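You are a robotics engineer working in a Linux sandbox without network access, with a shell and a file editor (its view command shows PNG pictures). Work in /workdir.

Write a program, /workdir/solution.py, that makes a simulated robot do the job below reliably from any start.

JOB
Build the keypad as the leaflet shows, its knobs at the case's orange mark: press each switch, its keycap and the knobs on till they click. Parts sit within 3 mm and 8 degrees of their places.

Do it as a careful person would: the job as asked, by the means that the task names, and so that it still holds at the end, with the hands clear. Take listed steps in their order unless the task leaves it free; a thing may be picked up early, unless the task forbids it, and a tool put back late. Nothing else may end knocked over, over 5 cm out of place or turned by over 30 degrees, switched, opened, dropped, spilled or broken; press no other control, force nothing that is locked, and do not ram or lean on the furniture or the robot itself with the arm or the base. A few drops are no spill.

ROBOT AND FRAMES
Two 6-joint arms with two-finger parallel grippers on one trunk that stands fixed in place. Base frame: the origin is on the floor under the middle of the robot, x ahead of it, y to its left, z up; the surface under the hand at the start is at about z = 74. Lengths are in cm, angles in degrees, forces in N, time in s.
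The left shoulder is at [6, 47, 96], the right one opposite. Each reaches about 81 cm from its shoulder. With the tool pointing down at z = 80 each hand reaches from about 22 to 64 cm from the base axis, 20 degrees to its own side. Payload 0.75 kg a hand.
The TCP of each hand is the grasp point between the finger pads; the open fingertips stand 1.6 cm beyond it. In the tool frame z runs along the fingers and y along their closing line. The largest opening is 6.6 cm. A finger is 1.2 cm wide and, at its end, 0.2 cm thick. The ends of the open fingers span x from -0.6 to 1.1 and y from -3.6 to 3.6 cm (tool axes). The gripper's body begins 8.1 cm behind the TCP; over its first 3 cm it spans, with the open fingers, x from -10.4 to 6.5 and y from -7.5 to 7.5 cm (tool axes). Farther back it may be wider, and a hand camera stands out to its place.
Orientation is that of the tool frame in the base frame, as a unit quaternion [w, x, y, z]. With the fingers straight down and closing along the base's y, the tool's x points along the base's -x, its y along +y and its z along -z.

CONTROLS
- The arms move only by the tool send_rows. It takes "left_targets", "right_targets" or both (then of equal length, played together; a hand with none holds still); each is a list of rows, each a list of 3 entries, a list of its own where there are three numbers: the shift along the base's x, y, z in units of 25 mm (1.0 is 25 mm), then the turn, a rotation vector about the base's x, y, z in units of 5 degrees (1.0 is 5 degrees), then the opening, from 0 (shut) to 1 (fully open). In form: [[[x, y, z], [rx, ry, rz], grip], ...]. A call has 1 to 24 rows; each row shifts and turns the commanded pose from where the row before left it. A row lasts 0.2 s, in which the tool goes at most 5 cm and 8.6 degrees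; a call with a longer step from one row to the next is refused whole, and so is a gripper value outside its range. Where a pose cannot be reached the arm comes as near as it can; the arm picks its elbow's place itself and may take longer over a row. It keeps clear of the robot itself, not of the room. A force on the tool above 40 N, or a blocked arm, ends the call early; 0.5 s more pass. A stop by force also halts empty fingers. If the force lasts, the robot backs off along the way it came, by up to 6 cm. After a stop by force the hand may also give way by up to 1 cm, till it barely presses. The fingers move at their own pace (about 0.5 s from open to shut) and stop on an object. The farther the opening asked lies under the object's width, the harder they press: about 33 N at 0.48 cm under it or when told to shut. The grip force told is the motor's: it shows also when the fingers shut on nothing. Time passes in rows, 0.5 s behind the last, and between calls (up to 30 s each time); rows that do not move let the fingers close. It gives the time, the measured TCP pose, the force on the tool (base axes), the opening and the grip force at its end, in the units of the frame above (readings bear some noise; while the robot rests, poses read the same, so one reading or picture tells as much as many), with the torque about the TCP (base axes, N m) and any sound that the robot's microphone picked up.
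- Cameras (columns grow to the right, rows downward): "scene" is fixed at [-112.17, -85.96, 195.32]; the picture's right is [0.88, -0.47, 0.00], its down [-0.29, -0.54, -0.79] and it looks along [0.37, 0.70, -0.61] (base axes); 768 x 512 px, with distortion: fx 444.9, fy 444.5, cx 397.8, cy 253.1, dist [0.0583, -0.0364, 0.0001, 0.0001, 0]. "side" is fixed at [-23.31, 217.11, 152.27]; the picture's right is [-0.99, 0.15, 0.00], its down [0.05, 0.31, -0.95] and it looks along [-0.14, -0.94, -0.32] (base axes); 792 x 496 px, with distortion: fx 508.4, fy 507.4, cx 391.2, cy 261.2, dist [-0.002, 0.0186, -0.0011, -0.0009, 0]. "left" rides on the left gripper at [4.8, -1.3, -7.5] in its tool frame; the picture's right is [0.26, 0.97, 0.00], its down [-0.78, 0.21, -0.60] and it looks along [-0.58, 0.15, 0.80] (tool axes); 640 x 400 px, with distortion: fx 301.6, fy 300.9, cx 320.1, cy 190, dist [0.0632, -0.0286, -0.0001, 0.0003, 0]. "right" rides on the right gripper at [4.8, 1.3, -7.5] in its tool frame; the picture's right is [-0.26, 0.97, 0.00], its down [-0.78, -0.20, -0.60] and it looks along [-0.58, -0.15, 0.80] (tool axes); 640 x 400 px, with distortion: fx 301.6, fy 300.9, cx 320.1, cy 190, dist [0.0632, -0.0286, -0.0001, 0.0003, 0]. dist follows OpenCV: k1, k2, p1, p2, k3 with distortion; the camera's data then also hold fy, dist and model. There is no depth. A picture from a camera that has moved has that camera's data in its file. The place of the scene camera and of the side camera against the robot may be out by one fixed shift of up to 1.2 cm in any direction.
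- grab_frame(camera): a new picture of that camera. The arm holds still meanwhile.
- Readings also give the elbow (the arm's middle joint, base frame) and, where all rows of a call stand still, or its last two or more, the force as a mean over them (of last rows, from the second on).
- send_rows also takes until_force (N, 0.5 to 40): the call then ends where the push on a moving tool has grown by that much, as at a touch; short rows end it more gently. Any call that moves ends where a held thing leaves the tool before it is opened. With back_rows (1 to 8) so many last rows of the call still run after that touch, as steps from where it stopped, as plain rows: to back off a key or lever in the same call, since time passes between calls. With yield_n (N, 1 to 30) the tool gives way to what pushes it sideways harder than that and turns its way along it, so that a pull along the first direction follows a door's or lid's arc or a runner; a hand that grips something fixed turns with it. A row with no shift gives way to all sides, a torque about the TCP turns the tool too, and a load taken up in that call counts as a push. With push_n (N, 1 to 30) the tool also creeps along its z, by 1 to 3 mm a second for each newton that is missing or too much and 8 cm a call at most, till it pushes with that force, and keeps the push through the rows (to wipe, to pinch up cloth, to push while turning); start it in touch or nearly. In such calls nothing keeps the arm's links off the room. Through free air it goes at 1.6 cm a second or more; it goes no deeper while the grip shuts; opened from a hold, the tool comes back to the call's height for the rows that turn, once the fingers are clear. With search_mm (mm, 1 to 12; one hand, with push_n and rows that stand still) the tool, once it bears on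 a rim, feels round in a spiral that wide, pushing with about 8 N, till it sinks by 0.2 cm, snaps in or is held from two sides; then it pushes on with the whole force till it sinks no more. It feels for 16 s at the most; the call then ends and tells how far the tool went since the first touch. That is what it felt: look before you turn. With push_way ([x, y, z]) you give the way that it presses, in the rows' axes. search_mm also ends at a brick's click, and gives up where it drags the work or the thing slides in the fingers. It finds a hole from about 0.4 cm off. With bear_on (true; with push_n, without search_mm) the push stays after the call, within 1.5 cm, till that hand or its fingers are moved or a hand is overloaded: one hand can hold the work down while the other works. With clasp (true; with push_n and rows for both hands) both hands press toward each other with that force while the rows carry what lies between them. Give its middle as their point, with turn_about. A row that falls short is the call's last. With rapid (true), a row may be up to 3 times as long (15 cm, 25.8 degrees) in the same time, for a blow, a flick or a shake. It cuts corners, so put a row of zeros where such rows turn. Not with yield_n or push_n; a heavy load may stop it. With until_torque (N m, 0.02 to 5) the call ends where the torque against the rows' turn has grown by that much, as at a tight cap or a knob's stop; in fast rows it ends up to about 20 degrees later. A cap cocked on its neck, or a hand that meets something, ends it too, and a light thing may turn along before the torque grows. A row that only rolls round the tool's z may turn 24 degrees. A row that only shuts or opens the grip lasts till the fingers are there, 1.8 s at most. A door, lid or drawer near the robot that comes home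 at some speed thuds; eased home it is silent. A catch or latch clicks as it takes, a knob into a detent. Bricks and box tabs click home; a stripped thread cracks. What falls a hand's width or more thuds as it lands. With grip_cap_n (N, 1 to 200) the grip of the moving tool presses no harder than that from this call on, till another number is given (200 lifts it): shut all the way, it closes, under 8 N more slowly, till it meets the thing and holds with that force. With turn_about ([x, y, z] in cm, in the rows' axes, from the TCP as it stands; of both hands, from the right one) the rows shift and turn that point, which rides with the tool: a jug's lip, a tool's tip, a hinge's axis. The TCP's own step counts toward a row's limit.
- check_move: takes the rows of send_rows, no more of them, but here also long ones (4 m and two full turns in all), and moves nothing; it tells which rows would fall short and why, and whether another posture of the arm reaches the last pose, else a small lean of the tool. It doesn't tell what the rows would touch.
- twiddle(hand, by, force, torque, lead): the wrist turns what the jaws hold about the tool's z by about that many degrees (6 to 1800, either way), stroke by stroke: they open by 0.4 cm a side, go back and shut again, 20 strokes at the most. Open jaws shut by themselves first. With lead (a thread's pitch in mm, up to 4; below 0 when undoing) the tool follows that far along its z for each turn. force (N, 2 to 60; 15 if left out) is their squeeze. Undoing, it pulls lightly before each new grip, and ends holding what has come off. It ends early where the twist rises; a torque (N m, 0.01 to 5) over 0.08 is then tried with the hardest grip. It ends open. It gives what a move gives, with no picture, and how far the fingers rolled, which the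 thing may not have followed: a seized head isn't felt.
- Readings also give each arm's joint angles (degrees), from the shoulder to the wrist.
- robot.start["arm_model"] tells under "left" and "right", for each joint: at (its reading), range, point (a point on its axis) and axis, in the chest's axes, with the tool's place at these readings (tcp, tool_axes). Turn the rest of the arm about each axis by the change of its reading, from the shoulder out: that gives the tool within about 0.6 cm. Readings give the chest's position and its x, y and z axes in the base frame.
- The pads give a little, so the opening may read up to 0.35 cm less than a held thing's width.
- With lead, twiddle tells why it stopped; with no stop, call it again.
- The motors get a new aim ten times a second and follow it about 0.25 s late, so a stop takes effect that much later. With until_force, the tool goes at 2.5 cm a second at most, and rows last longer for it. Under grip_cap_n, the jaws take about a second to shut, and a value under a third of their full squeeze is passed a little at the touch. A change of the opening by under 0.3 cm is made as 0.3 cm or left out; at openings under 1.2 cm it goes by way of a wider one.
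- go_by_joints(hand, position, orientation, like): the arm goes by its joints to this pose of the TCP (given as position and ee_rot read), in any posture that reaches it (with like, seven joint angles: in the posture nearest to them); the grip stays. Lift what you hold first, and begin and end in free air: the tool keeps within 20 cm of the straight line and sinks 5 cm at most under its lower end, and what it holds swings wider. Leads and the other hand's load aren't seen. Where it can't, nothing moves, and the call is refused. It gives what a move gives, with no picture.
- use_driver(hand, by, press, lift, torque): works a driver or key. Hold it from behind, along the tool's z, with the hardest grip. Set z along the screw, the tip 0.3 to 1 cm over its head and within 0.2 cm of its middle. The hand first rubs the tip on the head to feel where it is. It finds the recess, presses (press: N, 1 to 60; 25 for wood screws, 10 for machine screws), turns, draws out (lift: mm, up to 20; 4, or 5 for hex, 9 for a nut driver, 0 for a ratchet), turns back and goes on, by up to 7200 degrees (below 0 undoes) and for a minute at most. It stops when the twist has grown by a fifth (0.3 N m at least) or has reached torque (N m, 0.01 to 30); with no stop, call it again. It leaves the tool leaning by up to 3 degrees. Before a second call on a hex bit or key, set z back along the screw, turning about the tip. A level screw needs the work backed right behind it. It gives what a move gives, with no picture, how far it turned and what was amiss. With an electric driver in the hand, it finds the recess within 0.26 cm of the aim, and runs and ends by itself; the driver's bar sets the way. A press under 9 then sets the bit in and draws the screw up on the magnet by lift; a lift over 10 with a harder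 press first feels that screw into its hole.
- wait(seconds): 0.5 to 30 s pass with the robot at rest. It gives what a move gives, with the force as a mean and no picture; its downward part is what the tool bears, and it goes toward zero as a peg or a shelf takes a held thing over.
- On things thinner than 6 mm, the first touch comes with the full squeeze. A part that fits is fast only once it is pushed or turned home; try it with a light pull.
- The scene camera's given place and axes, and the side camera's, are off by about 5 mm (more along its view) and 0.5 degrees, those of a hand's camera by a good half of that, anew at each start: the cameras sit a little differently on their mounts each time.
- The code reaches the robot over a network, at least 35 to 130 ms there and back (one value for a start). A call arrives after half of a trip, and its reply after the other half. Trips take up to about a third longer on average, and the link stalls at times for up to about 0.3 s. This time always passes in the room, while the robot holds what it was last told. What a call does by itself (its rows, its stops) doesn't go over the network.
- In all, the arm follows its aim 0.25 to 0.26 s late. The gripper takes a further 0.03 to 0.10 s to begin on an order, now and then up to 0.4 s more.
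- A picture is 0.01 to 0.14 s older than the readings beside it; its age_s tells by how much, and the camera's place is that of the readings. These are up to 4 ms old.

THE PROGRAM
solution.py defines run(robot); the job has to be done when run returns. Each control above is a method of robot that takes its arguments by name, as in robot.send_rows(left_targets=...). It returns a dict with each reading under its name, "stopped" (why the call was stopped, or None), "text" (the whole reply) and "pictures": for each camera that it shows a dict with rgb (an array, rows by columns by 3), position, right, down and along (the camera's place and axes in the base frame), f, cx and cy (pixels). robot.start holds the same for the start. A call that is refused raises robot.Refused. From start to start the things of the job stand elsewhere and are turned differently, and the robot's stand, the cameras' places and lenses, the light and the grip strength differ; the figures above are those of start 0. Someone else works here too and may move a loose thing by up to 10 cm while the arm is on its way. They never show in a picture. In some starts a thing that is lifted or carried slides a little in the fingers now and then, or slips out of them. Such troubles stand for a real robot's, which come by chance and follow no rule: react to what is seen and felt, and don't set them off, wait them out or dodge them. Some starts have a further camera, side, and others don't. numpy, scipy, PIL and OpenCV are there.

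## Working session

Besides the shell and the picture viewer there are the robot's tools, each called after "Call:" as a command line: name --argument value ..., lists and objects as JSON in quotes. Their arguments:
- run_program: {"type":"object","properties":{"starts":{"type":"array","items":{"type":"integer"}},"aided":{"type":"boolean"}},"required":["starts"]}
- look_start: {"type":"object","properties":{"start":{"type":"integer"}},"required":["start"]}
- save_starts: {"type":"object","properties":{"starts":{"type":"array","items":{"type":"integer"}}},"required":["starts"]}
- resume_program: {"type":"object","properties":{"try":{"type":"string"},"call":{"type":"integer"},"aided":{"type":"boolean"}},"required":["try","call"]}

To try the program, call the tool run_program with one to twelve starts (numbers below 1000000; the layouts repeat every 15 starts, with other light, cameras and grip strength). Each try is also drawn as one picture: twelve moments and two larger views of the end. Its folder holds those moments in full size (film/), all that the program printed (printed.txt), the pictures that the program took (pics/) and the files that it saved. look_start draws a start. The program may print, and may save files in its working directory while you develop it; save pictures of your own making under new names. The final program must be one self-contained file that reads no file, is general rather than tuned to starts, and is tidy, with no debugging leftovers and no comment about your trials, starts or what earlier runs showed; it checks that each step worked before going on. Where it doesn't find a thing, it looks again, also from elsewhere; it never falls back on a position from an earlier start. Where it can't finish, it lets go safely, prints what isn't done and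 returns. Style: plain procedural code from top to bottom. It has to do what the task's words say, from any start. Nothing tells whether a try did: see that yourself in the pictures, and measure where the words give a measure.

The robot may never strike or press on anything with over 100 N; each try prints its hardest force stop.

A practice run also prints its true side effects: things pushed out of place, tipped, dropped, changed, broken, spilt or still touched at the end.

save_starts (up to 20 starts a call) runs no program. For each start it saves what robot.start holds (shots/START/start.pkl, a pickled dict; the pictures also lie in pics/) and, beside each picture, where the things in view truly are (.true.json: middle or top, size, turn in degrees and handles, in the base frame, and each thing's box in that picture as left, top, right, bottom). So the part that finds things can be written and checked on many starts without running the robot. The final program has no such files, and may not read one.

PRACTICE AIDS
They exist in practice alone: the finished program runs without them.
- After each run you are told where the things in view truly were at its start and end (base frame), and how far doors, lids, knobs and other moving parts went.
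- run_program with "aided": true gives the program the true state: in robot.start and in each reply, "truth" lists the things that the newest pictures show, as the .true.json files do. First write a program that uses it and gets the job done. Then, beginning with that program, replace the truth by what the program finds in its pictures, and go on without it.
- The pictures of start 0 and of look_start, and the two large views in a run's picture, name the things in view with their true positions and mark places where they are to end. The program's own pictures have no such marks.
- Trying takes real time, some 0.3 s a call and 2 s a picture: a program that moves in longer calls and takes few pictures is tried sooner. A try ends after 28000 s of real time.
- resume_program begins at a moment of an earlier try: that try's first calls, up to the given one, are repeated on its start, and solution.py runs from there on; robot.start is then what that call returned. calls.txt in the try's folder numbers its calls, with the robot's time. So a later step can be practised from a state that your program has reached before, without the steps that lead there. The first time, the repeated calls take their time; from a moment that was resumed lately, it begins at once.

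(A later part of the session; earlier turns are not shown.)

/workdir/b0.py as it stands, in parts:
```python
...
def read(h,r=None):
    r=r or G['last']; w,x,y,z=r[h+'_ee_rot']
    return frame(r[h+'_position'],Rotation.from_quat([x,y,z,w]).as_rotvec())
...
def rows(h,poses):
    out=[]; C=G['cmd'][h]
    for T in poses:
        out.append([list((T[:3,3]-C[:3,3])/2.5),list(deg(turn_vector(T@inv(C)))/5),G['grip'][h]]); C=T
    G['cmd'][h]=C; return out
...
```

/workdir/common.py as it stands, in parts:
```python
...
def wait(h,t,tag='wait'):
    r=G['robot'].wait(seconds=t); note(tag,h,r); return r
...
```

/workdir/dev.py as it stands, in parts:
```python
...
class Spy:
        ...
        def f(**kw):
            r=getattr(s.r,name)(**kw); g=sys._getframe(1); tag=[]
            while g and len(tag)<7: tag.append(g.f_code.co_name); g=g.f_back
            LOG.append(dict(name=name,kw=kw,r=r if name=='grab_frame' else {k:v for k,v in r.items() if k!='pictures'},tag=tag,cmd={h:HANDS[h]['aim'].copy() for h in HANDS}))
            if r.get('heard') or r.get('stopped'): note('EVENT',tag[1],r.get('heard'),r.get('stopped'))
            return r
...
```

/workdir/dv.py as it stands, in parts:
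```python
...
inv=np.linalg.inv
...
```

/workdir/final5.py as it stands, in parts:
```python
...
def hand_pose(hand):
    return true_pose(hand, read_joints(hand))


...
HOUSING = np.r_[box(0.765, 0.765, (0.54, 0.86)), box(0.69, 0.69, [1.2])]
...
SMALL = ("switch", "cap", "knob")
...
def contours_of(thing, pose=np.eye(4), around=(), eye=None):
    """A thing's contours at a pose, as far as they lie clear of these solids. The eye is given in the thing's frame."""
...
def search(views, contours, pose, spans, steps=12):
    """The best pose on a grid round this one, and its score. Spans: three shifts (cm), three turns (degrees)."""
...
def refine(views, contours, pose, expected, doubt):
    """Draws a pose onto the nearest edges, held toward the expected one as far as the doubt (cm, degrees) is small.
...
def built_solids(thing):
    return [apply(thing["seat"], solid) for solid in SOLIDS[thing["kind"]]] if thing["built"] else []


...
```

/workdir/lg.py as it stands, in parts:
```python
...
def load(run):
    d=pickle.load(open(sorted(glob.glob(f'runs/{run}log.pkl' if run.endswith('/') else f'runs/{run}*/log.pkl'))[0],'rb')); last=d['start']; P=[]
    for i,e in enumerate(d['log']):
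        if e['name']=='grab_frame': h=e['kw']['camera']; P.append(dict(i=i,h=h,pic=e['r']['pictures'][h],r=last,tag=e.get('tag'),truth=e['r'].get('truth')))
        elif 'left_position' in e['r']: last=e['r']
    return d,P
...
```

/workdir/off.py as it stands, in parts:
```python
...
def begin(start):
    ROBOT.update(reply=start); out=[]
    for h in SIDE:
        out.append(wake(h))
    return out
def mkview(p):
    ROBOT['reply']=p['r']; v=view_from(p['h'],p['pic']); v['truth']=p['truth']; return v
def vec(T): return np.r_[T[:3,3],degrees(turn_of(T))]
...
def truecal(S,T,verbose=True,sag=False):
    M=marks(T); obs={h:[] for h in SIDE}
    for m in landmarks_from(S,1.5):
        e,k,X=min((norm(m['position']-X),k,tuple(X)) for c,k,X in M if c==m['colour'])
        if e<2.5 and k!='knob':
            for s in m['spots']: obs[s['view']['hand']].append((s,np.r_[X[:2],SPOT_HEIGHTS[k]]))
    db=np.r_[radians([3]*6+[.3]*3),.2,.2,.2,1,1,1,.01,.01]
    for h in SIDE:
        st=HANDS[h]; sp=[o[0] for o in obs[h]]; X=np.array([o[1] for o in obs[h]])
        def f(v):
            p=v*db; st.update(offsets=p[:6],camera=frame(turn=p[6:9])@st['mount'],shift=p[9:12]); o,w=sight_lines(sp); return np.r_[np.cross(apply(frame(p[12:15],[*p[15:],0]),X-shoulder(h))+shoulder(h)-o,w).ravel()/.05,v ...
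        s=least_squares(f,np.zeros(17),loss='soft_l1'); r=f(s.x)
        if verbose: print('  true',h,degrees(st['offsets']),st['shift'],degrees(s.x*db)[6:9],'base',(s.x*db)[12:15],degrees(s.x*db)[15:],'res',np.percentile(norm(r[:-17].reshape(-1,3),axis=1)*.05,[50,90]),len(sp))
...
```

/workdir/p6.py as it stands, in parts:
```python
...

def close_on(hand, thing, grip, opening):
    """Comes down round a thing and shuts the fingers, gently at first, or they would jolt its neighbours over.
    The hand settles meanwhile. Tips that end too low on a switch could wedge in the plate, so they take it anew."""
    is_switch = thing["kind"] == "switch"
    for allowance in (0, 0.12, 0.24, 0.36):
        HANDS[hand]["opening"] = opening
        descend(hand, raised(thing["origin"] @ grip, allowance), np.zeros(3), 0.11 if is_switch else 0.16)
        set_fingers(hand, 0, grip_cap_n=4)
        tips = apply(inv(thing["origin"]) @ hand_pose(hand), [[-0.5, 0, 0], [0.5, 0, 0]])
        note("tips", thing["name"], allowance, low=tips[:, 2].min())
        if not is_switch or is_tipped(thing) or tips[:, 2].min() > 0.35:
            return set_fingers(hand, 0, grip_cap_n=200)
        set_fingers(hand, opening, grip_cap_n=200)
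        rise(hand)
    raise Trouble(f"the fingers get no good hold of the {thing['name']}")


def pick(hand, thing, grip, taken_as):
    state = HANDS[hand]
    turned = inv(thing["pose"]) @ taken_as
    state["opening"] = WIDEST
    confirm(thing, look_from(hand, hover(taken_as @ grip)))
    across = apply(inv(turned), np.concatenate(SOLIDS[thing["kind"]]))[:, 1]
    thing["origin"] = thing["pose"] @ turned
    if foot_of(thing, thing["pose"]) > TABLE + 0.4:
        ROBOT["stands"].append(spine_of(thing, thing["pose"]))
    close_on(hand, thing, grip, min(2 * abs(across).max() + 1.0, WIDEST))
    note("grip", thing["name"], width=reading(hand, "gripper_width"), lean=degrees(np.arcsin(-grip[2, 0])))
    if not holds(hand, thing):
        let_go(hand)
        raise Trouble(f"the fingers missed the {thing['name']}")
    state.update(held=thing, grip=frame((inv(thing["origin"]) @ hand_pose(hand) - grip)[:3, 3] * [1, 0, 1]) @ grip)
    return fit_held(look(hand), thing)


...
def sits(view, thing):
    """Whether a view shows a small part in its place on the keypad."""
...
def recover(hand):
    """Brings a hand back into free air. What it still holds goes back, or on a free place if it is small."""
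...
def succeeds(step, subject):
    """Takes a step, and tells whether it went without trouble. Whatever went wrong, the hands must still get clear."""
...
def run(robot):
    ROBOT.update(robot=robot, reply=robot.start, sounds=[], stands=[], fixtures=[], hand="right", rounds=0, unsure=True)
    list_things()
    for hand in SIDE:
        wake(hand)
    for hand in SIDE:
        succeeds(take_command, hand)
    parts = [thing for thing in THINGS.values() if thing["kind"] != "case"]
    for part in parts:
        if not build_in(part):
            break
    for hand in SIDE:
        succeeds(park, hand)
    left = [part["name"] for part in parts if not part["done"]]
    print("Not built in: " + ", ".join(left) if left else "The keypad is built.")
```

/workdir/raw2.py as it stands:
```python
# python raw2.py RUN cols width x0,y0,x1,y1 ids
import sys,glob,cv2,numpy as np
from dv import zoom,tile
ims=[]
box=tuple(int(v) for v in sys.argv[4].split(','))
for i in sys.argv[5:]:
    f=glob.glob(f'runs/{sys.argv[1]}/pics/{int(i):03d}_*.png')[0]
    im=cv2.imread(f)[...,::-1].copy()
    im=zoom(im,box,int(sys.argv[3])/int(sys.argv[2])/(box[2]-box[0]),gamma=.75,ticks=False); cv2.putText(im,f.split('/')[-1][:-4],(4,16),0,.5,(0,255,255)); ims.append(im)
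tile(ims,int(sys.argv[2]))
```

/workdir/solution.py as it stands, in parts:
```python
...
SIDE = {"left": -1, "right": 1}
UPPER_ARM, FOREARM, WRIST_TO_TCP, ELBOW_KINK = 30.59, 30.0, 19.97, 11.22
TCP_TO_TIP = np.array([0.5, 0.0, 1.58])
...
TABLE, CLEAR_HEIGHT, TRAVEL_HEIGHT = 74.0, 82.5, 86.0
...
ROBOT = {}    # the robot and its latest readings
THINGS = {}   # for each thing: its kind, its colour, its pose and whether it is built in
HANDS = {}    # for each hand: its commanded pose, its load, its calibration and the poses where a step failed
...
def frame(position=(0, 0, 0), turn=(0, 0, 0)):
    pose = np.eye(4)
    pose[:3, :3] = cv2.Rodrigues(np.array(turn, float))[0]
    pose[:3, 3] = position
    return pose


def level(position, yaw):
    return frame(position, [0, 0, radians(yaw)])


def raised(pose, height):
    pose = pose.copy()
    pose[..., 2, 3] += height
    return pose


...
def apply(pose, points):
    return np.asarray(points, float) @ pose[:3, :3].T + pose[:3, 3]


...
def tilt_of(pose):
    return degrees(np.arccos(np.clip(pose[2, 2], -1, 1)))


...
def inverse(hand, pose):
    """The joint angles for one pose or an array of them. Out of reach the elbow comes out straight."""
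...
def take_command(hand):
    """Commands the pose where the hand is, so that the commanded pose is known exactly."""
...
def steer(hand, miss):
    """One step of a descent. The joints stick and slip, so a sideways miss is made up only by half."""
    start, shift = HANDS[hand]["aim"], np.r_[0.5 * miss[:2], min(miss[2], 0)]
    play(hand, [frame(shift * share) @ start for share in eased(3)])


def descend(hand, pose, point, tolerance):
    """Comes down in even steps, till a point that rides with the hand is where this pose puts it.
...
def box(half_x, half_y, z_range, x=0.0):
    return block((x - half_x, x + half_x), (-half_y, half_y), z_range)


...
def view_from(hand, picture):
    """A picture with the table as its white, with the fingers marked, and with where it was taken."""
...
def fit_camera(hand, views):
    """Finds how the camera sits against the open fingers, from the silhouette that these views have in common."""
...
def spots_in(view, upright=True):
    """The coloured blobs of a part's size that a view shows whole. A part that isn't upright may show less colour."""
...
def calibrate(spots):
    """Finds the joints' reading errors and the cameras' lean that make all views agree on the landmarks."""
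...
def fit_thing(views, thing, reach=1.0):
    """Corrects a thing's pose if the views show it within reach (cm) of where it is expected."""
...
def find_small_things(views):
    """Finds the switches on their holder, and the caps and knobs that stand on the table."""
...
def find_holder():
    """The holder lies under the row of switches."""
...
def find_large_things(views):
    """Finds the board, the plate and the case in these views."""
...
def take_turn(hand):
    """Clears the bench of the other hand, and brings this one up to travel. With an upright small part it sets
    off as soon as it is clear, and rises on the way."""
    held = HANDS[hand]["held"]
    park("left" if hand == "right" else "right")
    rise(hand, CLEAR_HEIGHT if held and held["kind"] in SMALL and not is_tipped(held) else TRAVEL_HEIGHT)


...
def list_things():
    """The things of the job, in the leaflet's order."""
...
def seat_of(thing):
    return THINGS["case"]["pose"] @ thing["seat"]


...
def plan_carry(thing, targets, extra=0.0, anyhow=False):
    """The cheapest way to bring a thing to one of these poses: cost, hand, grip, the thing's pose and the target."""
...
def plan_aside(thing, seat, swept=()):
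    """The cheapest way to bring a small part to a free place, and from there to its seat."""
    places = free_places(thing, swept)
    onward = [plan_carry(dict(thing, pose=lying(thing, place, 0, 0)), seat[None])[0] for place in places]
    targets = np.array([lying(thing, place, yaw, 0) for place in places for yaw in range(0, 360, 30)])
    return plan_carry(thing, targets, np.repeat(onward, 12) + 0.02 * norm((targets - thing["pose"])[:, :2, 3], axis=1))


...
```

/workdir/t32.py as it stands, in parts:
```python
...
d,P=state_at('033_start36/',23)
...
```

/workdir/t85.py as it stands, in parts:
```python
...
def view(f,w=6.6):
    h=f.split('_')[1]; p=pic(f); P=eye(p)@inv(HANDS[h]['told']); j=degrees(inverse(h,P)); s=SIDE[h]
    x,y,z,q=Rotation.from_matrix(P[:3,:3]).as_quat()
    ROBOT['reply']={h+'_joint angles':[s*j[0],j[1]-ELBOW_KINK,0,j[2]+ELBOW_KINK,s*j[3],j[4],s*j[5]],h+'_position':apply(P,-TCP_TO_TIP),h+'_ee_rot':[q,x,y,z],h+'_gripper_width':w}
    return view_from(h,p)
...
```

View /workdir/v/b.png

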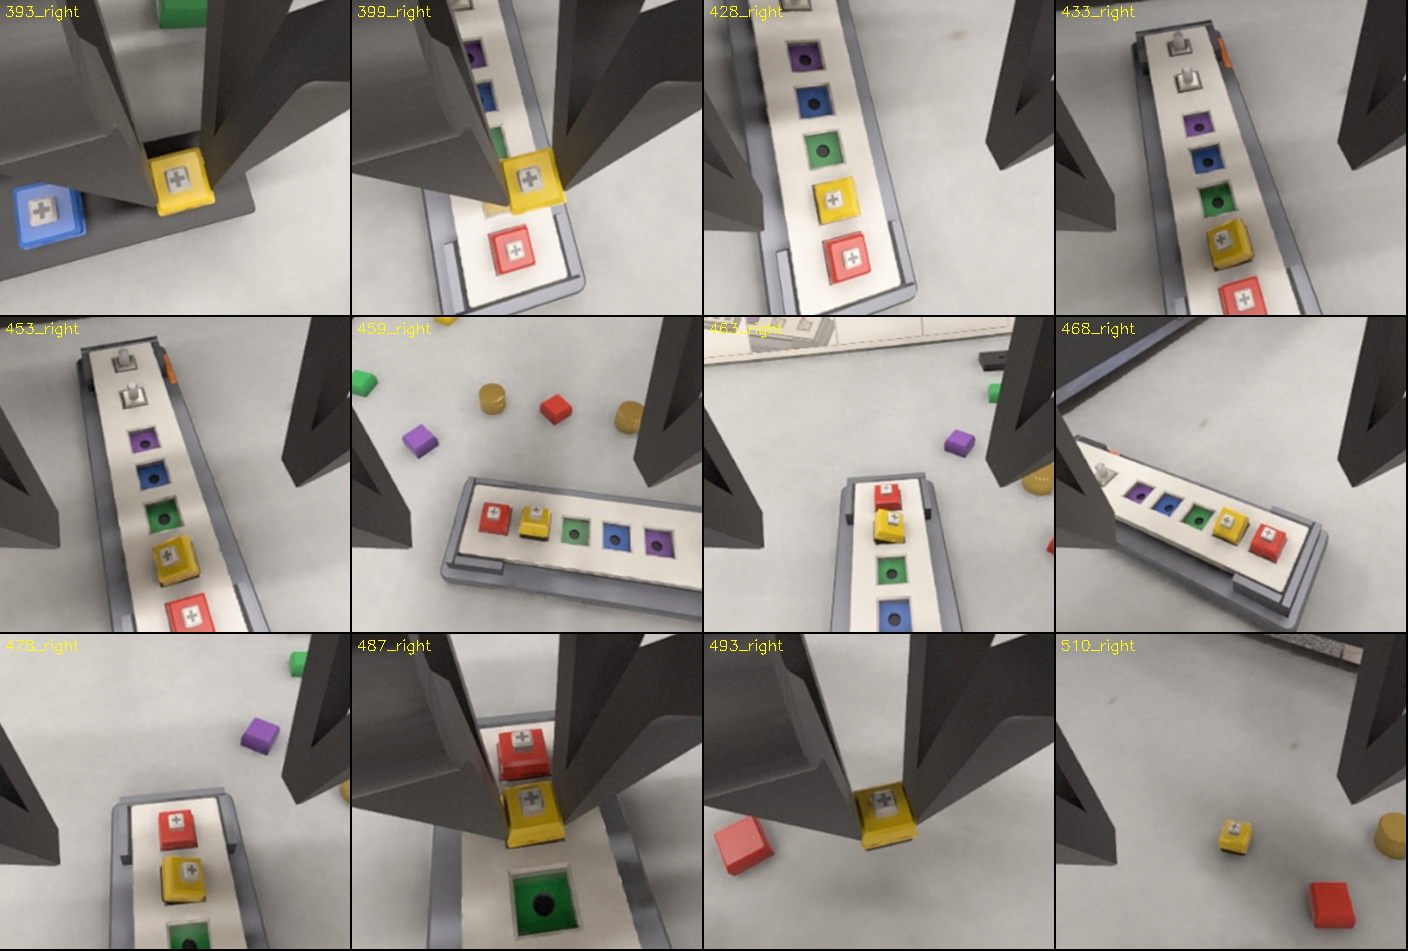

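View /workdir/v/a.png

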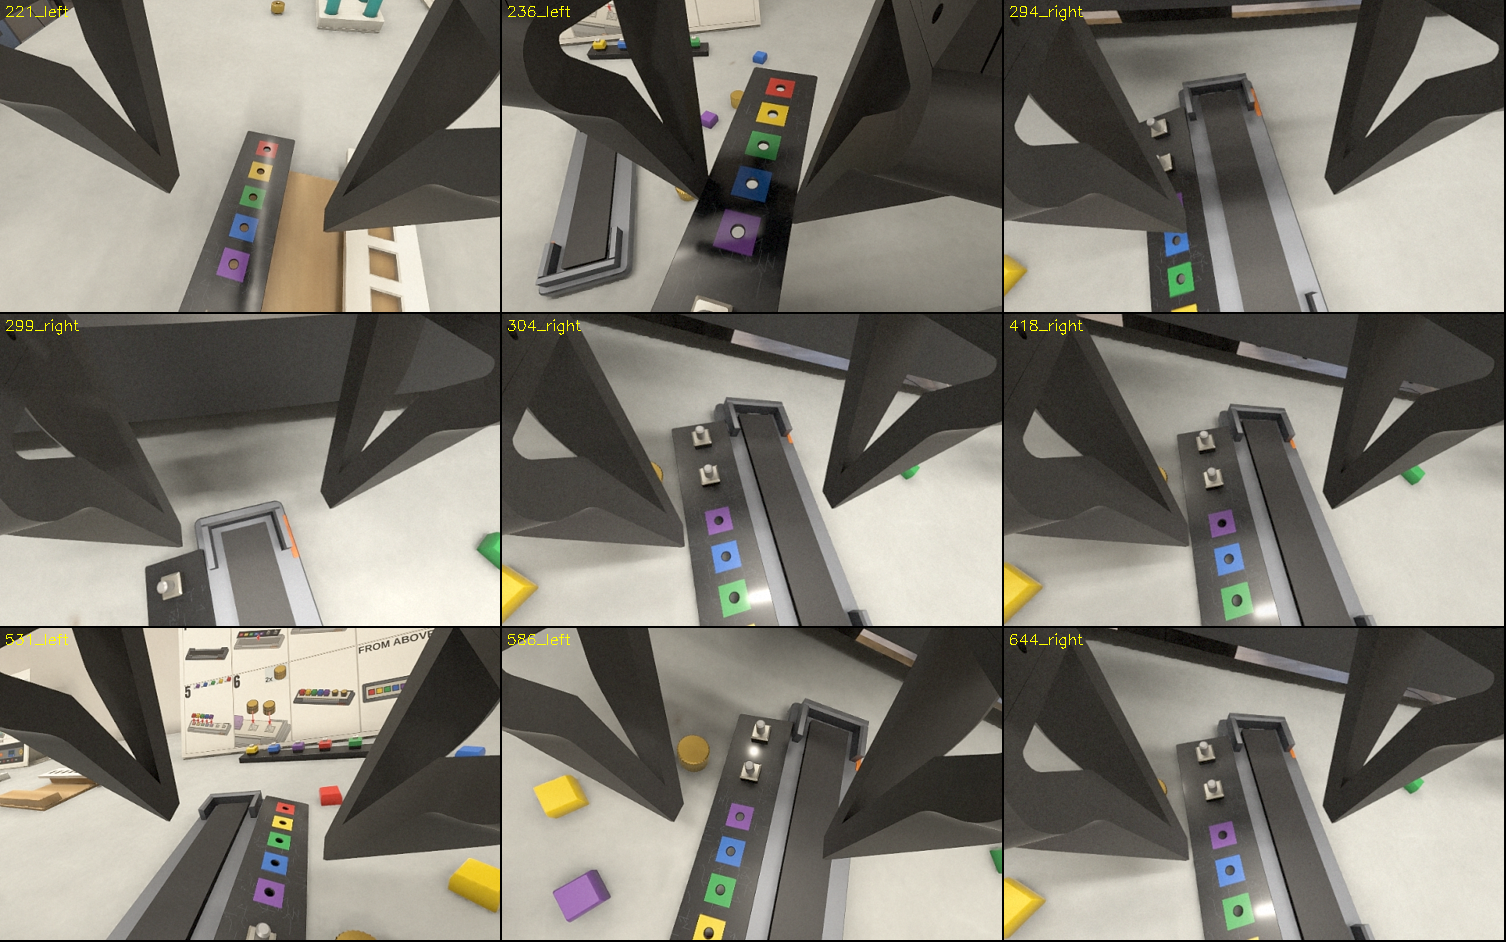

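Call:
save_starts --starts '[217,219]'

```text
shots/217: start.pkl, pics/000_scene.true.json, pics/000_right.true.json, pics/000_left.true.json, pics/000_side.true.json
shots/219: start.pkl, pics/000_scene.true.json, pics/000_right.true.json, pics/000_left.true.json, pics/000_side.true.json
```

```bash
cd /workdir && python - <<'E'
s=open('/workdir/p6.py').read()
print(s[s.index('def close_on'):s.index('def pick(')])
old='''        HANDS[hand]["opening"] = opening
        descend(hand, raised(thing["origin"] @ grip, allowance), np.zeros(3), 0.11 if is_switch else 0.16)
'''
new='''        HANDS[hand]["opening"] = opening
        descend(hand, raised(pose, max(allowance, sunk)), np.zeros(3), 0.11 if is_switch else 0.16)
        if sunk > allowance:
            steer(hand, np.array([0, 0, allowance - sunk]))
'''
assert old in s
s=s.replace(old,new)
old='''    is_switch = thing["kind"] == "switch"
    for allowance'''
new='''    is_switch, pose = thing["kind"] == "switch", thing["origin"] @ grip
    # Beside a thing that lies aslant, one open finger meets the table early and has to bear on it.
    sunk = TABLE - apply(pose, box(0.5, opening / 2 + 0.15, [0]))[:, 2].min()
    for allowance'''
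assert old in s
s=s.replace(old,new)
open('/workdir/p6.py','w').write(s)
E
cat > rb.py <<'E'
# rebuilds the program's state from the pictures that the harness saved
from off import *
import json
def eye(p):
    e=frame(p['position']); e[:3,:3]=Rotation.from_matrix(np.transpose([p[k] for k in("right","down","along")])).as_matrix(); return e
class Run:
    def __init__(s,name):
        s.D=f'runs/{name}/pics/'; s.name=name
        ROBOT.update(sounds=[],stands=[],fixtures=[]); list_things(); begin(pickle.load(open(f'shots/{name[9:]}/start.pkl','rb')))
        F=s.F=sorted({f.split('/')[-1][:-4] for f in glob.glob(s.D+'*.png') if '/000_' not in f},key=lambda f:int(f.split('_')[0]))
        k=[i for i,f in enumerate(F) if 'right' in f][0]; V=[s.view(f) for f in F[:k+14]]
        s.view(F[0]); fit_camera('left',V[:7]); s.view(F[k]); fit_camera('right',V[k:k+7])
        calibrate([x for v in V for x in spots_in(v)]); find_small_things(V); find_holder(); find_large_things(V)
    def view(s,f,w=6.6):
        if isinstance(f,int): f=[g for g in s.F if int(g.split('_')[0])==f][0]
        p=json.load(open(s.D+f+'.json')); p['rgb']=cv2.imread(s.D+f+'.png')[...,::-1].copy()
        h=f.split('_')[1]; P=eye(p)@inv(HANDS[h]['told']); j=degrees(inverse(h,P)); z=SIDE[h]; q=Rotation.from_matrix(P[:3,:3]).as_quat()
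        ROBOT['reply']={h+'_joint angles':[z*j[0],j[1]-ELBOW_KINK,0,j[2]+ELBOW_KINK,z*j[3],j[4],z*j[5]],h+'_position':apply(P,-TCP_TO_TIP),h+'_ee_rot':np.roll(q,1),h+'_gripper_width':w}
        return view_from(h,p)
    def call(s,n):
        G=[int(l.split()[0]) for l in open(f'runs/{s.name}/calls.txt') if 'grab' in l]
        return G[[int(f.split('_')[0]) for f in s.F].index(n)]
    def save(s): pickle.dump((HANDS,THINGS,ROBOT['fixtures']),open(f'/tmp/s{s.name[9:]}.pkl','wb'))
E
cat > t86.py <<'E'
from rb import *
r=Run('065_start217'); THINGS['case'].update(pose=level([34.3,4.6,74],-175),done=True); THINGS['board']['pose']=None; THINGS['green cap']['pose']=level([29.9,21.1,74],-150)
find_large_things([r.view(f) for f in r.F if 246<=int(f.split('_')[0])<=289]); print(vec(THINGS['board']['pose']),tilt_of(THINGS['board']['pose']),vec(inv(THINGS['case']['pose'])@THINGS['board']['pose'])); r.save()
r=Run('065_start219'); THINGS['case'].update(pose=level([32.6,-2.4,74],-179),done=True)
for n in('board','plate','red switch'): THINGS[n].update(built=True,done=True)
y=THINGS['yellow switch']; y.update(built=True,origin=y['pose'])
for k in('inner knob','outer knob'):
    if THINGS[k]['pose'][1,3]>-5: THINGS[k]['pose']=level([32.2,-12,74],0)
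import off
off.note=lambda *a,**k:print(*a,{x:v for x,v in k.items() if x!='show'})
v=r.view(428); fit_thing([v],THINGS['case']); print(sits(v,y),r.call(428)); r.save()
E
python t86.py; cat > mkr2.py <<'E'
import glob,pickle
S={k:open(f'/tmp/s{k}.pkl','rb').read() for k in(217,219)}
src=''.join(open(f).read() for f in sorted(glob.glob('p[0-9].py')))+open('exp.py').read()+f'''
def run(robot):
    k=217 if robot.start['time_s']<400 else 219
    H,T,X=pickle.loads({S!r}[k])
    HANDS.update(H); THINGS.update(T); ROBOT.update(robot=robot,sounds=[],rounds=0,stands=[],fixtures=X,unsure=False,hand="right",reply=robot.wait(seconds=.5))
    for h in SIDE: take_command(h)
    main(k)
'''+open('dev.py').read()
open('solution.py','w').write(src)
E
cat > exp.py <<'E'

def tell(tag):
    r=ROBOT['robot'].grab_frame(camera=ROBOT['hand'])
    print(tag,'|'.join(f"{t['name'][:12]} {t['centre']} y{t['yaw']:.0f} t{t['tilt']:.0f}" for t in r.get('truth') or [] if t['name'] in('keypad case','keypad board','switch plate','yellow key switch')))
def main(k):
    if k==217:
        t=THINGS['board']
        for _ in range(2):
            if not t['done'] and not succeeds(advance,t): recover(ROBOT['hand'])
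        return print(t['done'])
    t=THINGS['yellow switch']; tell('start')
    succeeds(press,t); tell('pressed')
    cost,hand,grip,taken_as,_=plan_carry(t,seat_of(t)[None]); print(cost)
    if cost>16: cost,hand,grip,taken_as,_=plan_aside(t,seat_of(t))
    pick(hand,t,grip,taken_as); tell('gripped'); take_turn(hand); tell('risen')
E
python mkr2.py
```

```text
def close_on(hand, thing, grip, opening):
    """Comes down round a thing and shuts the fingers, gently at first, or they would jolt its neighbours over.
    The hand settles meanwhile. Tips that end too low on a switch could wedge in the plate, so they take it anew."""
    is_switch = thing["kind"] == "switch"
    for allowance in (0, 0.12, 0.24, 0.36):
        HANDS[hand]["opening"] = opening
        descend(hand, raised(thing["origin"] @ grip, allowance), np.zeros(3), 0.11 if is_switch else 0.16)
        set_fingers(hand, 0, grip_cap_n=4)
        tips = apply(inv(thing["origin"]) @ hand_pose(hand), [[-0.5, 0, 0], [0.5, 0, 0]])
        note("tips", thing["name"], allowance, low=tips[:, 2].min())
        if not is_switch or is_tipped(thing) or tips[:, 2].min() > 0.35:
            return set_fingers(hand, 0, grip_cap_n=200)
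        set_fingers(hand, opening, grip_cap_n=200)
        rise(hand)
    raise Trouble(f"the fingers get no good hold of the {thing['name']}")



[  35.81   -0.04   74.62   -0.66   28.45 -173.39] 18.625661202110017 [ -0.98   4.63   0.63 -18.51   0.36  -0.05]
fit case True {'n': 628, 'sup': np.float64(0.9251592356687898), 'moved': array([0.83, 0.11, 0.01]), 'yaw': np.float64(0.11200292386100294), 'tilt': np.float64(0.2055857397424503)}
home yellow switch {'n': 89, 'sup': np.float64(0.8876404494382022), 'd': array([ 0.01, -0.06,  0.01,  0.01,  0.01,  0.58]), 'far': np.float64(0.07044018618149739)}
True 382
```

Call:
resume_program --try "065_start217" --call 208 --aided true

```text
start 217: the program ran to its end; ended at 483 s after 85 calls; force stops 0; side effects: none; picture: runs/067_start217/film.png
truly, at the start (base frame, cm): keypad case middle [51.0, 18.0, 75.1], turned 89.0 degrees; keypad board middle [46.5, 42.3, 76.7], turned -97.0 degrees; switch plate middle [54.4, 41.4, 76.0], turned -97.0 degrees; red key switch middle [58.1, -2.1, 75.6], turned -96.0 degrees; yellow key switch middle [59.2, 8.6, 75.6], turned -96.0 degrees; green key switch middle [57.7, -5.7, 75.6], turned -96.0 degrees; blue key switch middle [58.8, 5.0, 75.6], turned -96.0 degrees; purple key switch middle [58.5, 1.4, 75.6], turned -96.0 degrees; red keycap middle [45.1, -2.9, 74.5], turned -95.0 degrees; yellow keycap middle [36.6, -9.8, 74.5], turned -40.0 degrees; green keycap middle [40.6, 4.8, 74.5], turned 72.0 degrees; blue keycap middle [53.4, -15.4, 74.5], turned 144.0 degrees; purple keycap middle [40.9, -6.4, 74.5], turned -128.0 degrees; brass knob middle [31.3, -3.7, 74.8], turned -163.0 degrees; brass knob middle [43.6, -10.5, 74.8], turned 12.0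 degrees; switch holder middle [58.5, 1.4, 74.4], turned -96.0 degrees
truly, at the end (base frame, cm): keypad case middle [34.3, 4.6, 75.1], turned -175.0 degrees; keypad board middle [38.9, -0.5, 74.9], turned -172.0 degrees; switch plate middle [54.4, 41.4, 76.0], turned -97.0 degrees; red key switch middle [58.1, -2.1, 75.6], turned -96.0 degrees; yellow key switch middle [59.2, 8.6, 75.6], turned -96.0 degrees; green key switch middle [57.7, -5.7, 75.6], turned -96.0 degrees; blue key switch middle [58.8, 5.0, 75.6], turned -96.0 degrees; purple key switch middle [58.5, 1.4, 75.6], turned -96.0 degrees; red keycap middle [45.7, -3.0, 74.5], turned -81.0 degrees; yellow keycap middle [36.6, -9.8, 74.5], turned -40.0 degrees; green keycap middle [29.9, 21.1, 74.5], turned -150.0 degrees; blue keycap middle [53.4, -15.4, 74.5], turned 144.0 degrees; purple keycap middle [40.9, -6.4, 74.5], turned -128.0 degrees; brass knob middle [31.0, -4.7, 74.8], turned -179.0 degrees; brass knob middle [43.6, -10.5, 74.8], turned 12.0 degrees; plate rest middle [50.4, 41.9, 74.9], turned -97.0 degrees
A step failed: stopped in row 7 (right hand): the held thing left the tool; the commanded pose is now the measured one
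False
{'stopped in row 7 (right hand): the held ': 1} 265
```

```bash
cd /workdir && R=$(ls runs | tail -1); python nt.py $R/ | cut -c1-170 | head -50; grep -n "def sits" -A32 p6.py
```

```text
#0 c3 plan board 25.18 right 
#1 c14 fit case True n=349 sup=0.86 moved=[0.05 -0.01 0.01] yaw=0.09 tilt=0.23
#2 c19 fit board True n=236 sup=0.99 moved=[0.06 0.02 0.00] yaw=0.07 tilt=17.81
#3 c24 descend right 0 miss=[-0.01 -0.02 -0.12]
#4 c26 tips board 0 low=0.09
#5 c27 grip board width=3.88 lean=-9.00
#6 c29 held board n=225 sup=0.92 d=[-0.03 -0.00 -0.02 -0.29 0.09 -0.33] tilt=18.37
#7 c33 fit case True n=201 sup=0.88 moved=[-0.09 -0.02 -0.04] yaw=0.11 tilt=0.09
#8 c34 EVENT travel None stopped in row 7 (right hand): the held thing left the tool; the commanded pose is now the measured one 
#9 c34 TROUBLE stopped in row 7 (right hand): the held thing left the tool; the commanded pose is now the measured one 
#10 c85 fit red switch True n=88 sup=1.00 moved=[-0.00 0.02 0.00] yaw=-0.85 tilt=0.00
#11 c85 fit yellow switch True n=80 sup=1.00 moved=[-0.15 -0.29 0.00] yaw=0.98 tilt=0.00
#12 c85 fit green switch True n=88 sup=1.00 moved=[0.02 0.06 0.00] yaw=1.11 tilt=0.00
#13 c85 fit blue switch True n=89 sup=1.00 moved=[-0.21 -0.26 0.00] yaw=0.53 tilt=0.00
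#14 c85 fit purple switch True n=88 sup=1.00 moved=[-0.26 -0.24 -0.00] yaw=0.26 tilt=0.00
#15 c85 fit red cap True n=77 sup=1.00 moved=[0.58 -0.07 0.00] yaw=12.82 tilt=0.00
#16 c85 fit yellow cap True n=76 sup=1.00 moved=[0.05 0.03 -0.00] yaw=-0.13 tilt=0.00
#17 c85 fit green cap True n=77 sup=1.00 moved=[0.02 -0.09 -0.00] yaw=-1.12 tilt=0.00
#18 c85 fit blue cap True n=58 sup=1.00 moved=[0.03 0.05 -0.00] yaw=-1.33 tilt=0.00
#19 c85 fit purple cap True n=76 sup=0.80 moved=[0.01 -0.03 -0.00] yaw=2.04 tilt=0.00
#20 c85 fit inner knob True n=96 sup=0.62 moved=[-0.61 -0.70 -0.00] yaw=0.01 tilt=0.00
#21 c85 fit outer knob True n=96 sup=0.84 moved=[0.08 0.07 0.00] yaw=0.01 tilt=0.00
#22 c85 ends board scores=[0.16 0.82]
#23 c85 fit board True n=1556 sup=0.92 moved=[0.03 0.02 0.10] yaw=0.28 tilt=0.41
#24 c85 fit plate True n=863 sup=0.88 moved=[-0.20 -0.19 0.27] yaw=-0.10 tilt=0.29
#25 c85 fit case True n=1136 sup=0.86 moved=[-0.03 -0.16 0.24] yaw=-0.10 tilt=0.21
#26 c85 found [] 
206:def sits(view, thing):
207-    """Whether a view shows a small part in its place on the keypad."""
208-    kind, seat = thing["kind"], seat_of(thing)
209-    around = [apply(inv(thing["seat"]), solid) for other in THINGS.values() for solid in built_solids(other)[:2]
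210-              if other["kind"] in SMALL and other["seat"][0, 3] != thing["seat"][0, 3]]
211-    contours = contours_of(thing, around=around)
212-    turn = 0.1 if kind == "knob" else 8
213-    pose, _ = search([view], contours, seat, [0.3, 0.3, 0, 0, 0, turn])
214-    pose, support = refine([view], contours, pose, seat, [0.3, 0.3, 0.05, 0.3, 0.3, turn])
215-    corners = SOLIDS[kind][0]
216-    farthest = norm(apply(pose, corners) - apply(seat, corners), axis=1).max()
217-    note("home", thing["name"], n=len(support), sup=support.mean(), d=np.r_[(inv(seat) @ pose)[:3, 3], degrees(turn_of(inv(seat) @ pose))], far=farthest, show=(view, contours, pose))
218-    return len(support) > 15 and support.mean() > 0.72 and farthest < 0.3
219-
220-
221-def check_seat(view, thing):
222-    """Makes sure that a small part sits in its place; the case may have given way a little under it."""
223-    confirm(THINGS["case"], view)
224-    if not sits(view, thing):
225-        check_closely(thing)
226-
227-
228-def check_closely(thing):
229-    """Makes sure from three sides that a small part stands upright in its place."""
230-    thing.update(built=False, pose=None)
231-    examine(apply(seat_of(thing), [0, 0, 0.7]), [thing])
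232-    thing["built"] = (thing["pose"] is not None and tilt_of(thing["pose"]) < 5
233-                      and norm((thing["pose"] - seat_of(thing))[:3, 3]) < 0.4)
234-    if not thing["built"]:
235-        raise Trouble(f"the {thing['name']} doesn't sit in its place")
236-
237-
238-def look_past_load(hand, thing, view):
```

```bash
cd /workdir && cat > t87.py <<'E'
from off import *
from multiprocessing import Pool
import os
def job(name):
    if not os.path.exists(f'runs/{name}/log.pkl'): return []
    d,P=lg.load(name+'/'); out=[]; N=d['notes']
    for i,x in enumerate(N):
        if x['a'][0]!='home' or 'switch' not in x['a'][1]: continue
        prev=[y for y in N[max(0,i-5):i] if y['a'][0] in('sunk','pressed')]
        if not prev or prev[-1]['a'][0]!='sunk': continue
        if any(y['a'][0]=='EVENT' and y['a'][2] and 'snap' in y['a'][2] for y in N[i-4:i]): continue
        lab='?'
        for y in N[i+1:]:
            if y['a'][0] in('begin','plan','aside'): break
            if y['a'][0]=='pressed':
                if y['a'][2]: lab='ok' if lab=='?' else 'late'; break
                lab='nosnap'
            if y['a'][0]=='TROUBLE': lab='cocked'+('P' if lab=='nosnap' else ''); break
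        out.append((name,i,x['a'][1],x['state'],[p for p in P if p['i']<x['n']][-1],lab,prev[-1]['k']['at']))
    return out
names=[f[5:] for r in('048','049','050','051','052','057','060') for f in sorted(glob.glob(f'runs/{r}_*'))]
with Pool(4) as p: R=sum(p.map(job,names),[])
pickle.dump(R,open('/tmp/homeviews.pkl','wb')); import collections; print(collections.Counter(r[5] for r in R))
E
python t87.py; cat > t88.py <<'E'
from rb import *
import copy
def feats(view,thing):
    seat=seat_of(thing)
    around = [apply(inv(thing["seat"]), solid) for other in THINGS.values() for solid in built_solids(other)[:2] if other["kind"] in SMALL and other["seat"][0, 3] != thing["seat"][0, 3]]
    c=contours_of(thing,around=around)
    pose,sc=search([view],c,seat,[.3,.3,0,0,0,8]); pose,sup=refine([view],c,pose,seat,[.3,.3,.05,.3,.3,8])
    far=norm(apply(pose,HOUSING)-apply(seat,HOUSING),axis=1).max()
    ps,ss=search([view],c[1:],pose,[.5,.5,0,0,0,0]); ph,sh=search([view],c[:1],pose,[.2,.2,0,0,0,0])
    ps,_=refine([view],c[1:],ps,ps,[.3,.3,.001,.01,.01,.01]); ph,_=refine([view],c[:1],ph,ph,[.3,.3,.001,.01,.01,.01])
    return np.array([sup.mean(),far,norm((ps-ph)[:2,3]),norm((ps-seat)[:2,3]),ss,norm((ph-seat)[:2,3])])
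if __name__=='__main__':
  O=[];rows=[]
  for name,i,tn,st,p,lab,at in pickle.load(open('/tmp/homeviews.pkl','rb')):
    H,T=copy.deepcopy(st); HANDS.update(H); THINGS.update(T); f=feats(mkview(p),T[tn])
    if lab=='ok': O.append(np.r_[f,at[2]]); rows.append((f[2],name,i,tn,f,at))
    else: print(name,i,tn,lab,f,at)
  print(len(O)); print(np.percentile(O,[0,2,10,50,90,98,100],axis=0))
  for r in sorted(rows,key=lambda r:-r[0])[:8]: print(*r[1:])
  r=Run('065_start219'); H,T,X=pickle.load(open('/tmp/s219.pkl','rb')); THINGS.update(T); print('219',feats(r.view(428),T['yellow switch']))
E
python t88.py
```

```text
Counter({'ok': 301, 'late': 9, 'cockedP': 4, 'nosnap': 3, 'cocked': 2})
048_start124 150 green switch nosnap [1.   0.29 0.02 0.27 0.96 0.27] [ 0.   -0.04  0.13]
049_start124 82 red switch late [1.   0.05 0.03 0.05 0.93 0.03] [-0.03  0.05  0.35]
049_start130 118 blue switch late [1.   0.06 0.01 0.05 0.99 0.06] [-0.01 -0.05  0.37]
049_start132 76 red switch nosnap [1.   0.11 0.01 0.1  0.98 0.11] [-0.06  0.05  0.26]
049_start132 108 green switch late [1.   0.13 0.01 0.14 0.98 0.13] [-0.01 -0.02  0.23]
051_start120 207 green switch late [1.   0.03 0.02 0.03 0.99 0.02] [-0.05  0.08  0.39]
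051_start134 85 red switch late [0.74 0.19 0.32 0.19 0.75 0.13] [-0.01  0.21  0.35]
052_start132 78 red switch cocked [0.43 0.25 0.26 0.24 0.79 0.06] [0.02 0.14 0.6 ]
052_start133 80 yellow switch late [0.88 0.19 0.39 0.17 0.68 0.23] [-0.17 -0.09  0.34]
052_start133 174 purple switch nosnap [0.85 0.05 0.33 0.3  0.74 0.05] [-0.2  -0.02  0.47]
052_start150 199 green switch late [1.   0.05 0.02 0.04 0.99 0.03] [-0.01  0.02  0.1 ]
052_start150 255 blue switch late [1.   0.05 0.02 0.05 0.98 0.04] [ 0.04  0.06 -0.04]
057_start178 177 purple switch cockedP [0.85 0.1  0.3  0.35 0.72 0.05] [ 0.14 -0.05  0.27]
057_start182 134 blue switch cocked [0.71 0.29 0.46 0.31 0.66 0.17] [-0.05  0.03  0.38]
057_start185 160 blue switch cockedP [0.85 0.14 0.38 0.21 0.62 0.18] [-0.03 -0.03  0.32]
060_start193 91 yellow switch cockedP [0.74 0.06 0.32 0.28 0.78 0.05] [-0.16 -0.01  0.19]
060_start194 85 yellow switch cockedP [0.85 0.22 0.35 0.21 0.5  0.15] [ 0.02 -0.02  0.19]
060_start199 68 red switch late [1.   0.06 0.02 0.05 0.98 0.04] [-0.04  0.04  0.22]
301
[[ 0.45  0.01  0.    0.    0.62  0.   -0.09]
 [ 0.88  0.01  0.    0.    0.7   0.01 -0.01]
 [ 0.95  0.02  0.01  0.01  0.83  0.01  0.06]
 [ 1.    0.04  0.02  0.04  0.97  0.03  0.16]
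 [ 1.    0.1   0.03  0.12  1.    0.09  0.33]
 [ 1.    0.25  0.34  0.45  1.    0.28  0.39]
 [ 1.    0.42  0.54  0.64  1.    0.57  0.45]]
051_start123 180 yellow switch [0.93 0.07 0.54 0.49 0.72 0.06] [0.   0.06 0.45]
048_start123 80 yellow switch [0.98 0.07 0.48 0.51 0.74 0.06] [-0.06  0.01  0.38]
057_start183 84 yellow switch [0.98 0.04 0.47 0.45 0.67 0.02] [-0.06  0.01  0.28]
048_start122 77 yellow switch [0.45 0.18 0.36 0.62 0.62 0.51] [-0.02  0.02  0.15]
060_start187 98 yellow switch [0.99 0.05 0.35 0.33 0.78 0.05] [0.01 0.09 0.12]
048_start114 86 yellow switch [0.96 0.08 0.34 0.35 0.76 0.09] [-0.03  0.04  0.12]
049_start130 78 yellow switch [0.53 0.24 0.34 0.64 0.63 0.55] [ 0.02 -0.06  0.14]
060_start197 114 yellow switch [0.97 0.04 0.34 0.36 0.81 0.04] [ 0.03 -0.01  0.2 ]
219 [0.89 0.07 0.31 0.25 0.68 0.06]
```

Call:
resume_program --try "065_start219" --call 382 --aided true

```text
start 219: the program ran to its end; ended at 733 s after 61 calls; force stops 0; side effects: pad switch yellow is still touched; picture: runs/068_start219/film.png
truly, at the start (base frame, cm): keypad case middle [52.0, 4.7, 75.1], turned -131.0 degrees; keypad board middle [41.8, 28.7, 76.7], turned -93.0 degrees; switch plate middle [49.8, 28.3, 76.0], turned -93.0 degrees; red key switch middle [59.5, -25.1, 75.6], turned -90.0 degrees; yellow key switch middle [59.5, -14.3, 75.6], turned -90.0 degrees; green key switch middle [59.5, -28.7, 75.6], turned -90.0 degrees; blue key switch middle [59.5, -17.9, 75.6], turned -90.0 degrees; purple key switch middle [59.5, -21.5, 75.6], turned -90.0 degrees; red keycap middle [37.6, -12.3, 74.5], turned 46.0 degrees; yellow keycap middle [49.2, -22.4, 74.5], turned 158.0 degrees; green keycap middle [53.2, -12.6, 74.5], turned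 -9.0 degrees; blue keycap middle [43.8, -32.1, 74.5], turned -107.0 degrees; purple keycap middle [46.7, -7.9, 74.5], turned -127.0 degrees; brass knob middle [35.5, -2.7, 74.8], turned -130.0 degrees; brass knob middle [42.5, -12.3, 74.8], turned -166.0 degrees; switch holder middle [59.5, -21.5, 74.4], turned -90.0 degrees
truly, at the end (base frame, cm): keypad case middle [32.6, -2.3, 75.1], turned -179.0 degrees; keypad board middle [32.6, -2.3, 76.4], turned -179.0 degrees; switch plate middle [32.6, -2.3, 75.9], turned -179.0 degrees; red key switch middle [40.0, -2.2, 76.4], turned -89.0 degrees; yellow key switch middle [37.7, -2.4, 79.8], turned -90.0 degrees; green key switch middle [59.2, -28.8, 75.6], turned -91.0 degrees; blue key switch middle [59.4, -18.0, 75.6], turned -91.0 degrees; purple key switch middle [59.3, -21.6, 75.6], turned -91.0 degrees; red keycap middle [37.6, -12.3, 74.5], turned 46.0 degrees; yellow keycap middle [49.2, -22.4, 74.5], turned 158.0 degrees; green keycap middle [53.2, -12.6, 74.5], turned -9.0 degrees; blue keycap middle [43.8, -32.1, 74.5], turned -107.0 degrees; purple keycap middle [46.7, -7.9, 74.5], turned -127.0 degrees; brass knob middle [32.2, -12.0, 74.8], turned 22.0 degrees; brass knob middle [42.5, -12.3, 74.8], turned -166.0 degrees; plate rest middle [45.8, 28.5, 74.9], turned -93.0 degrees
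start keypad case [32.6, -2.4, 75.1] y-179 t0|keypad board [32.6, -2.3, 76.4] y-179 t0|switch plate [32.6, -2.4, 75.9] y-179 t0|yellow key s [37.8, -2.3, 76.6] y-89 t24
A step failed: the yellow switch doesn't sit in its place
pressed keypad case [32.6, -2.3, 75.1] y-179 t0|keypad board [32.6, -2.3, 76.4] y-179 t0|switch plate [32.6, -2.3, 75.9] y-179 t0|yellow key s [37.9, -2.2, 76.6] y-91 t24
49.15651794755614
gripped keypad case [32.6, -2.3, 75.1] y-179 t0|keypad board [32.6, -2.3, 76.4] y-179 t0|switch plate [32.6, -2.3, 75.9] y-179 t0|yellow key s [37.8, -2.2, 76.6] y-90 t23
risen keypad case [32.6, -2.3, 75.1] y-179 t0|keypad board [32.6, -2.3, 76.4] y-179 t0|switch plate [32.6, -2.3, 75.9] y-179 t0|yellow key s [37.7, -2.4, 79.8] y-90 t23
{"the yellow switch doesn't sit in its pla": 1} 129
```

```bash
cd /workdir && R=$(ls runs | tail -1); python nt.py $R/ | cut -c1-170 | head -50
```

```text
#0 c9 fit case True n=581 sup=0.94 moved=[-0.12 -0.04 0.07] yaw=-0.18 tilt=0.11
#1 c14 descend right 0 miss=[-0.01 0.05 -0.07]
#2 c23 pressed yellow switch [] f=[-2.60 -0.70 35.10] at=[-0.04 0.01 0.10]
#3 c29 fit case True n=577 sup=0.95 moved=[-0.01 0.01 -0.01] yaw=-0.05 tilt=0.07
#4 c29 home yellow switch n=89 sup=0.84 d=[0.03 -0.03 0.01 -0.01 0.01 1.75] far=0.08
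#5 c43 square d=[-0.06 -0.04 0.87]
#6 c43 examined yellow switch 0.77 3 at=[38.58 -1.92 76.03] tilt=20.00 yaw=-90.00 lift=-0.89
#7 c43 TROUBLE the yellow switch doesn't sit in its place 
#8 c49 fit yellow switch True n=89 sup=0.94 moved=[0.03 -0.05 -0.00] yaw=-0.75 tilt=0.00
#9 c54 descend right 0 miss=[-0.03 -0.01 -0.14]
#10 c55 tips yellow switch 0 low=0.61
#11 c56 grip yellow switch width=1.44 lean=8.00
#12 c58 held yellow switch n=53 sup=0.77 d=[-0.01 -0.01 -0.02 1.60 0.05 0.13] tilt=20.57
```

```bash
cd /workdir && cat > t89.py <<'E'
from rb import *
import off
r=Run('065_start219'); H,T,X=pickle.load(open('/tmp/s219.pkl','rb')); THINGS.update(T); y=T['yellow switch']
off.note=lambda *a,**k:print(*a,{x:v for x,v in k.items() if x!='show'})
fit_thing([r.view(453)],T['case'])
off.close_views=lambda p:[r.view(i) for i in(459,463,468)]
L=[]; _t=off.try_stance
def ts(*a): o=_t(*a); L.append((o[0],o[1],a[3],a[4])); return o
off.try_stance=ts
succeeds(check_closely,y); print(np.array(sorted(L)[::-1][:8])); print(vec(inv(seat_of(y))@y['pose']))
c,h,g,t,_=plan_carry(y,seat_of(y)[None]); print(c,h,vec(inv(seat_of(y))@t@g),(inv(seat_of(y))@t@g)[:3,:3])
c,h,g,t,_=plan_aside(y,seat_of(y)); print(c,h,(inv(seat_of(y))@t@g)[:3])
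r.view(487,1.45); print((inv(seat_of(y))@hand_pose('right'))[:3])
E
python t89.py; python raw2.py 065_start219 3 1400 0,0,640,400 487 493 510 516 521 541
```

```text
fit case True {'n': 579, 'sup': np.float64(0.9464594127806563), 'moved': array([-0.  , -0.03,  0.07]), 'yaw': np.float64(-0.0675213293495331), 'tilt': np.float64(0.13676944846606995)}
square {'d': array([-0.  , -0.01,  0.8 ])}
examined yellow switch 0.7707330460256371 3 {'at': array([38.62, -1.94, 75.99]), 'tilt': np.float64(19.999999999999993), 'yaw': np.float64(-90.00000000000001), 'lift': np.float64(-0.8525802743918831)}
TROUBLE the yellow switch doesn't sit in its place {}
A step failed: the yellow switch doesn't sit in its place
[[ 97.84   0.77 270.    20.  ]
 [ 77.21   0.68 255.    20.  ]
 [ 71.87   0.66 285.    20.  ]
 [ 56.98   0.6    0.     0.  ]
 [ 52.95   0.56  90.    97.  ]
 [ 50.79   0.56   0.    20.  ]
 [ 45.78   0.54 270.    55.  ]
 [ 45.6    0.52  90.   136.  ]]
[  0.    -0.29   0.2  -15.54  15.65  87.96]
48.712936424929424 right [   0.     -0.04    0.88  116.49 -118.67   18.49] [[-0.02 -1.   -0.  ]
 [-0.95  0.02 -0.31]
 [ 0.31 -0.   -0.95]]
48.86914714103268 right [[-0.02 -1.   -0.    0.  ]
 [-0.98  0.02 -0.21 -0.02]
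 [ 0.21 -0.   -0.98  0.93]]
[[ 0.99  0.13 -0.06  0.08]
 [ 0.13 -0.99 -0.02 -0.05]
 [-0.06  0.01 -1.    0.78]]
```

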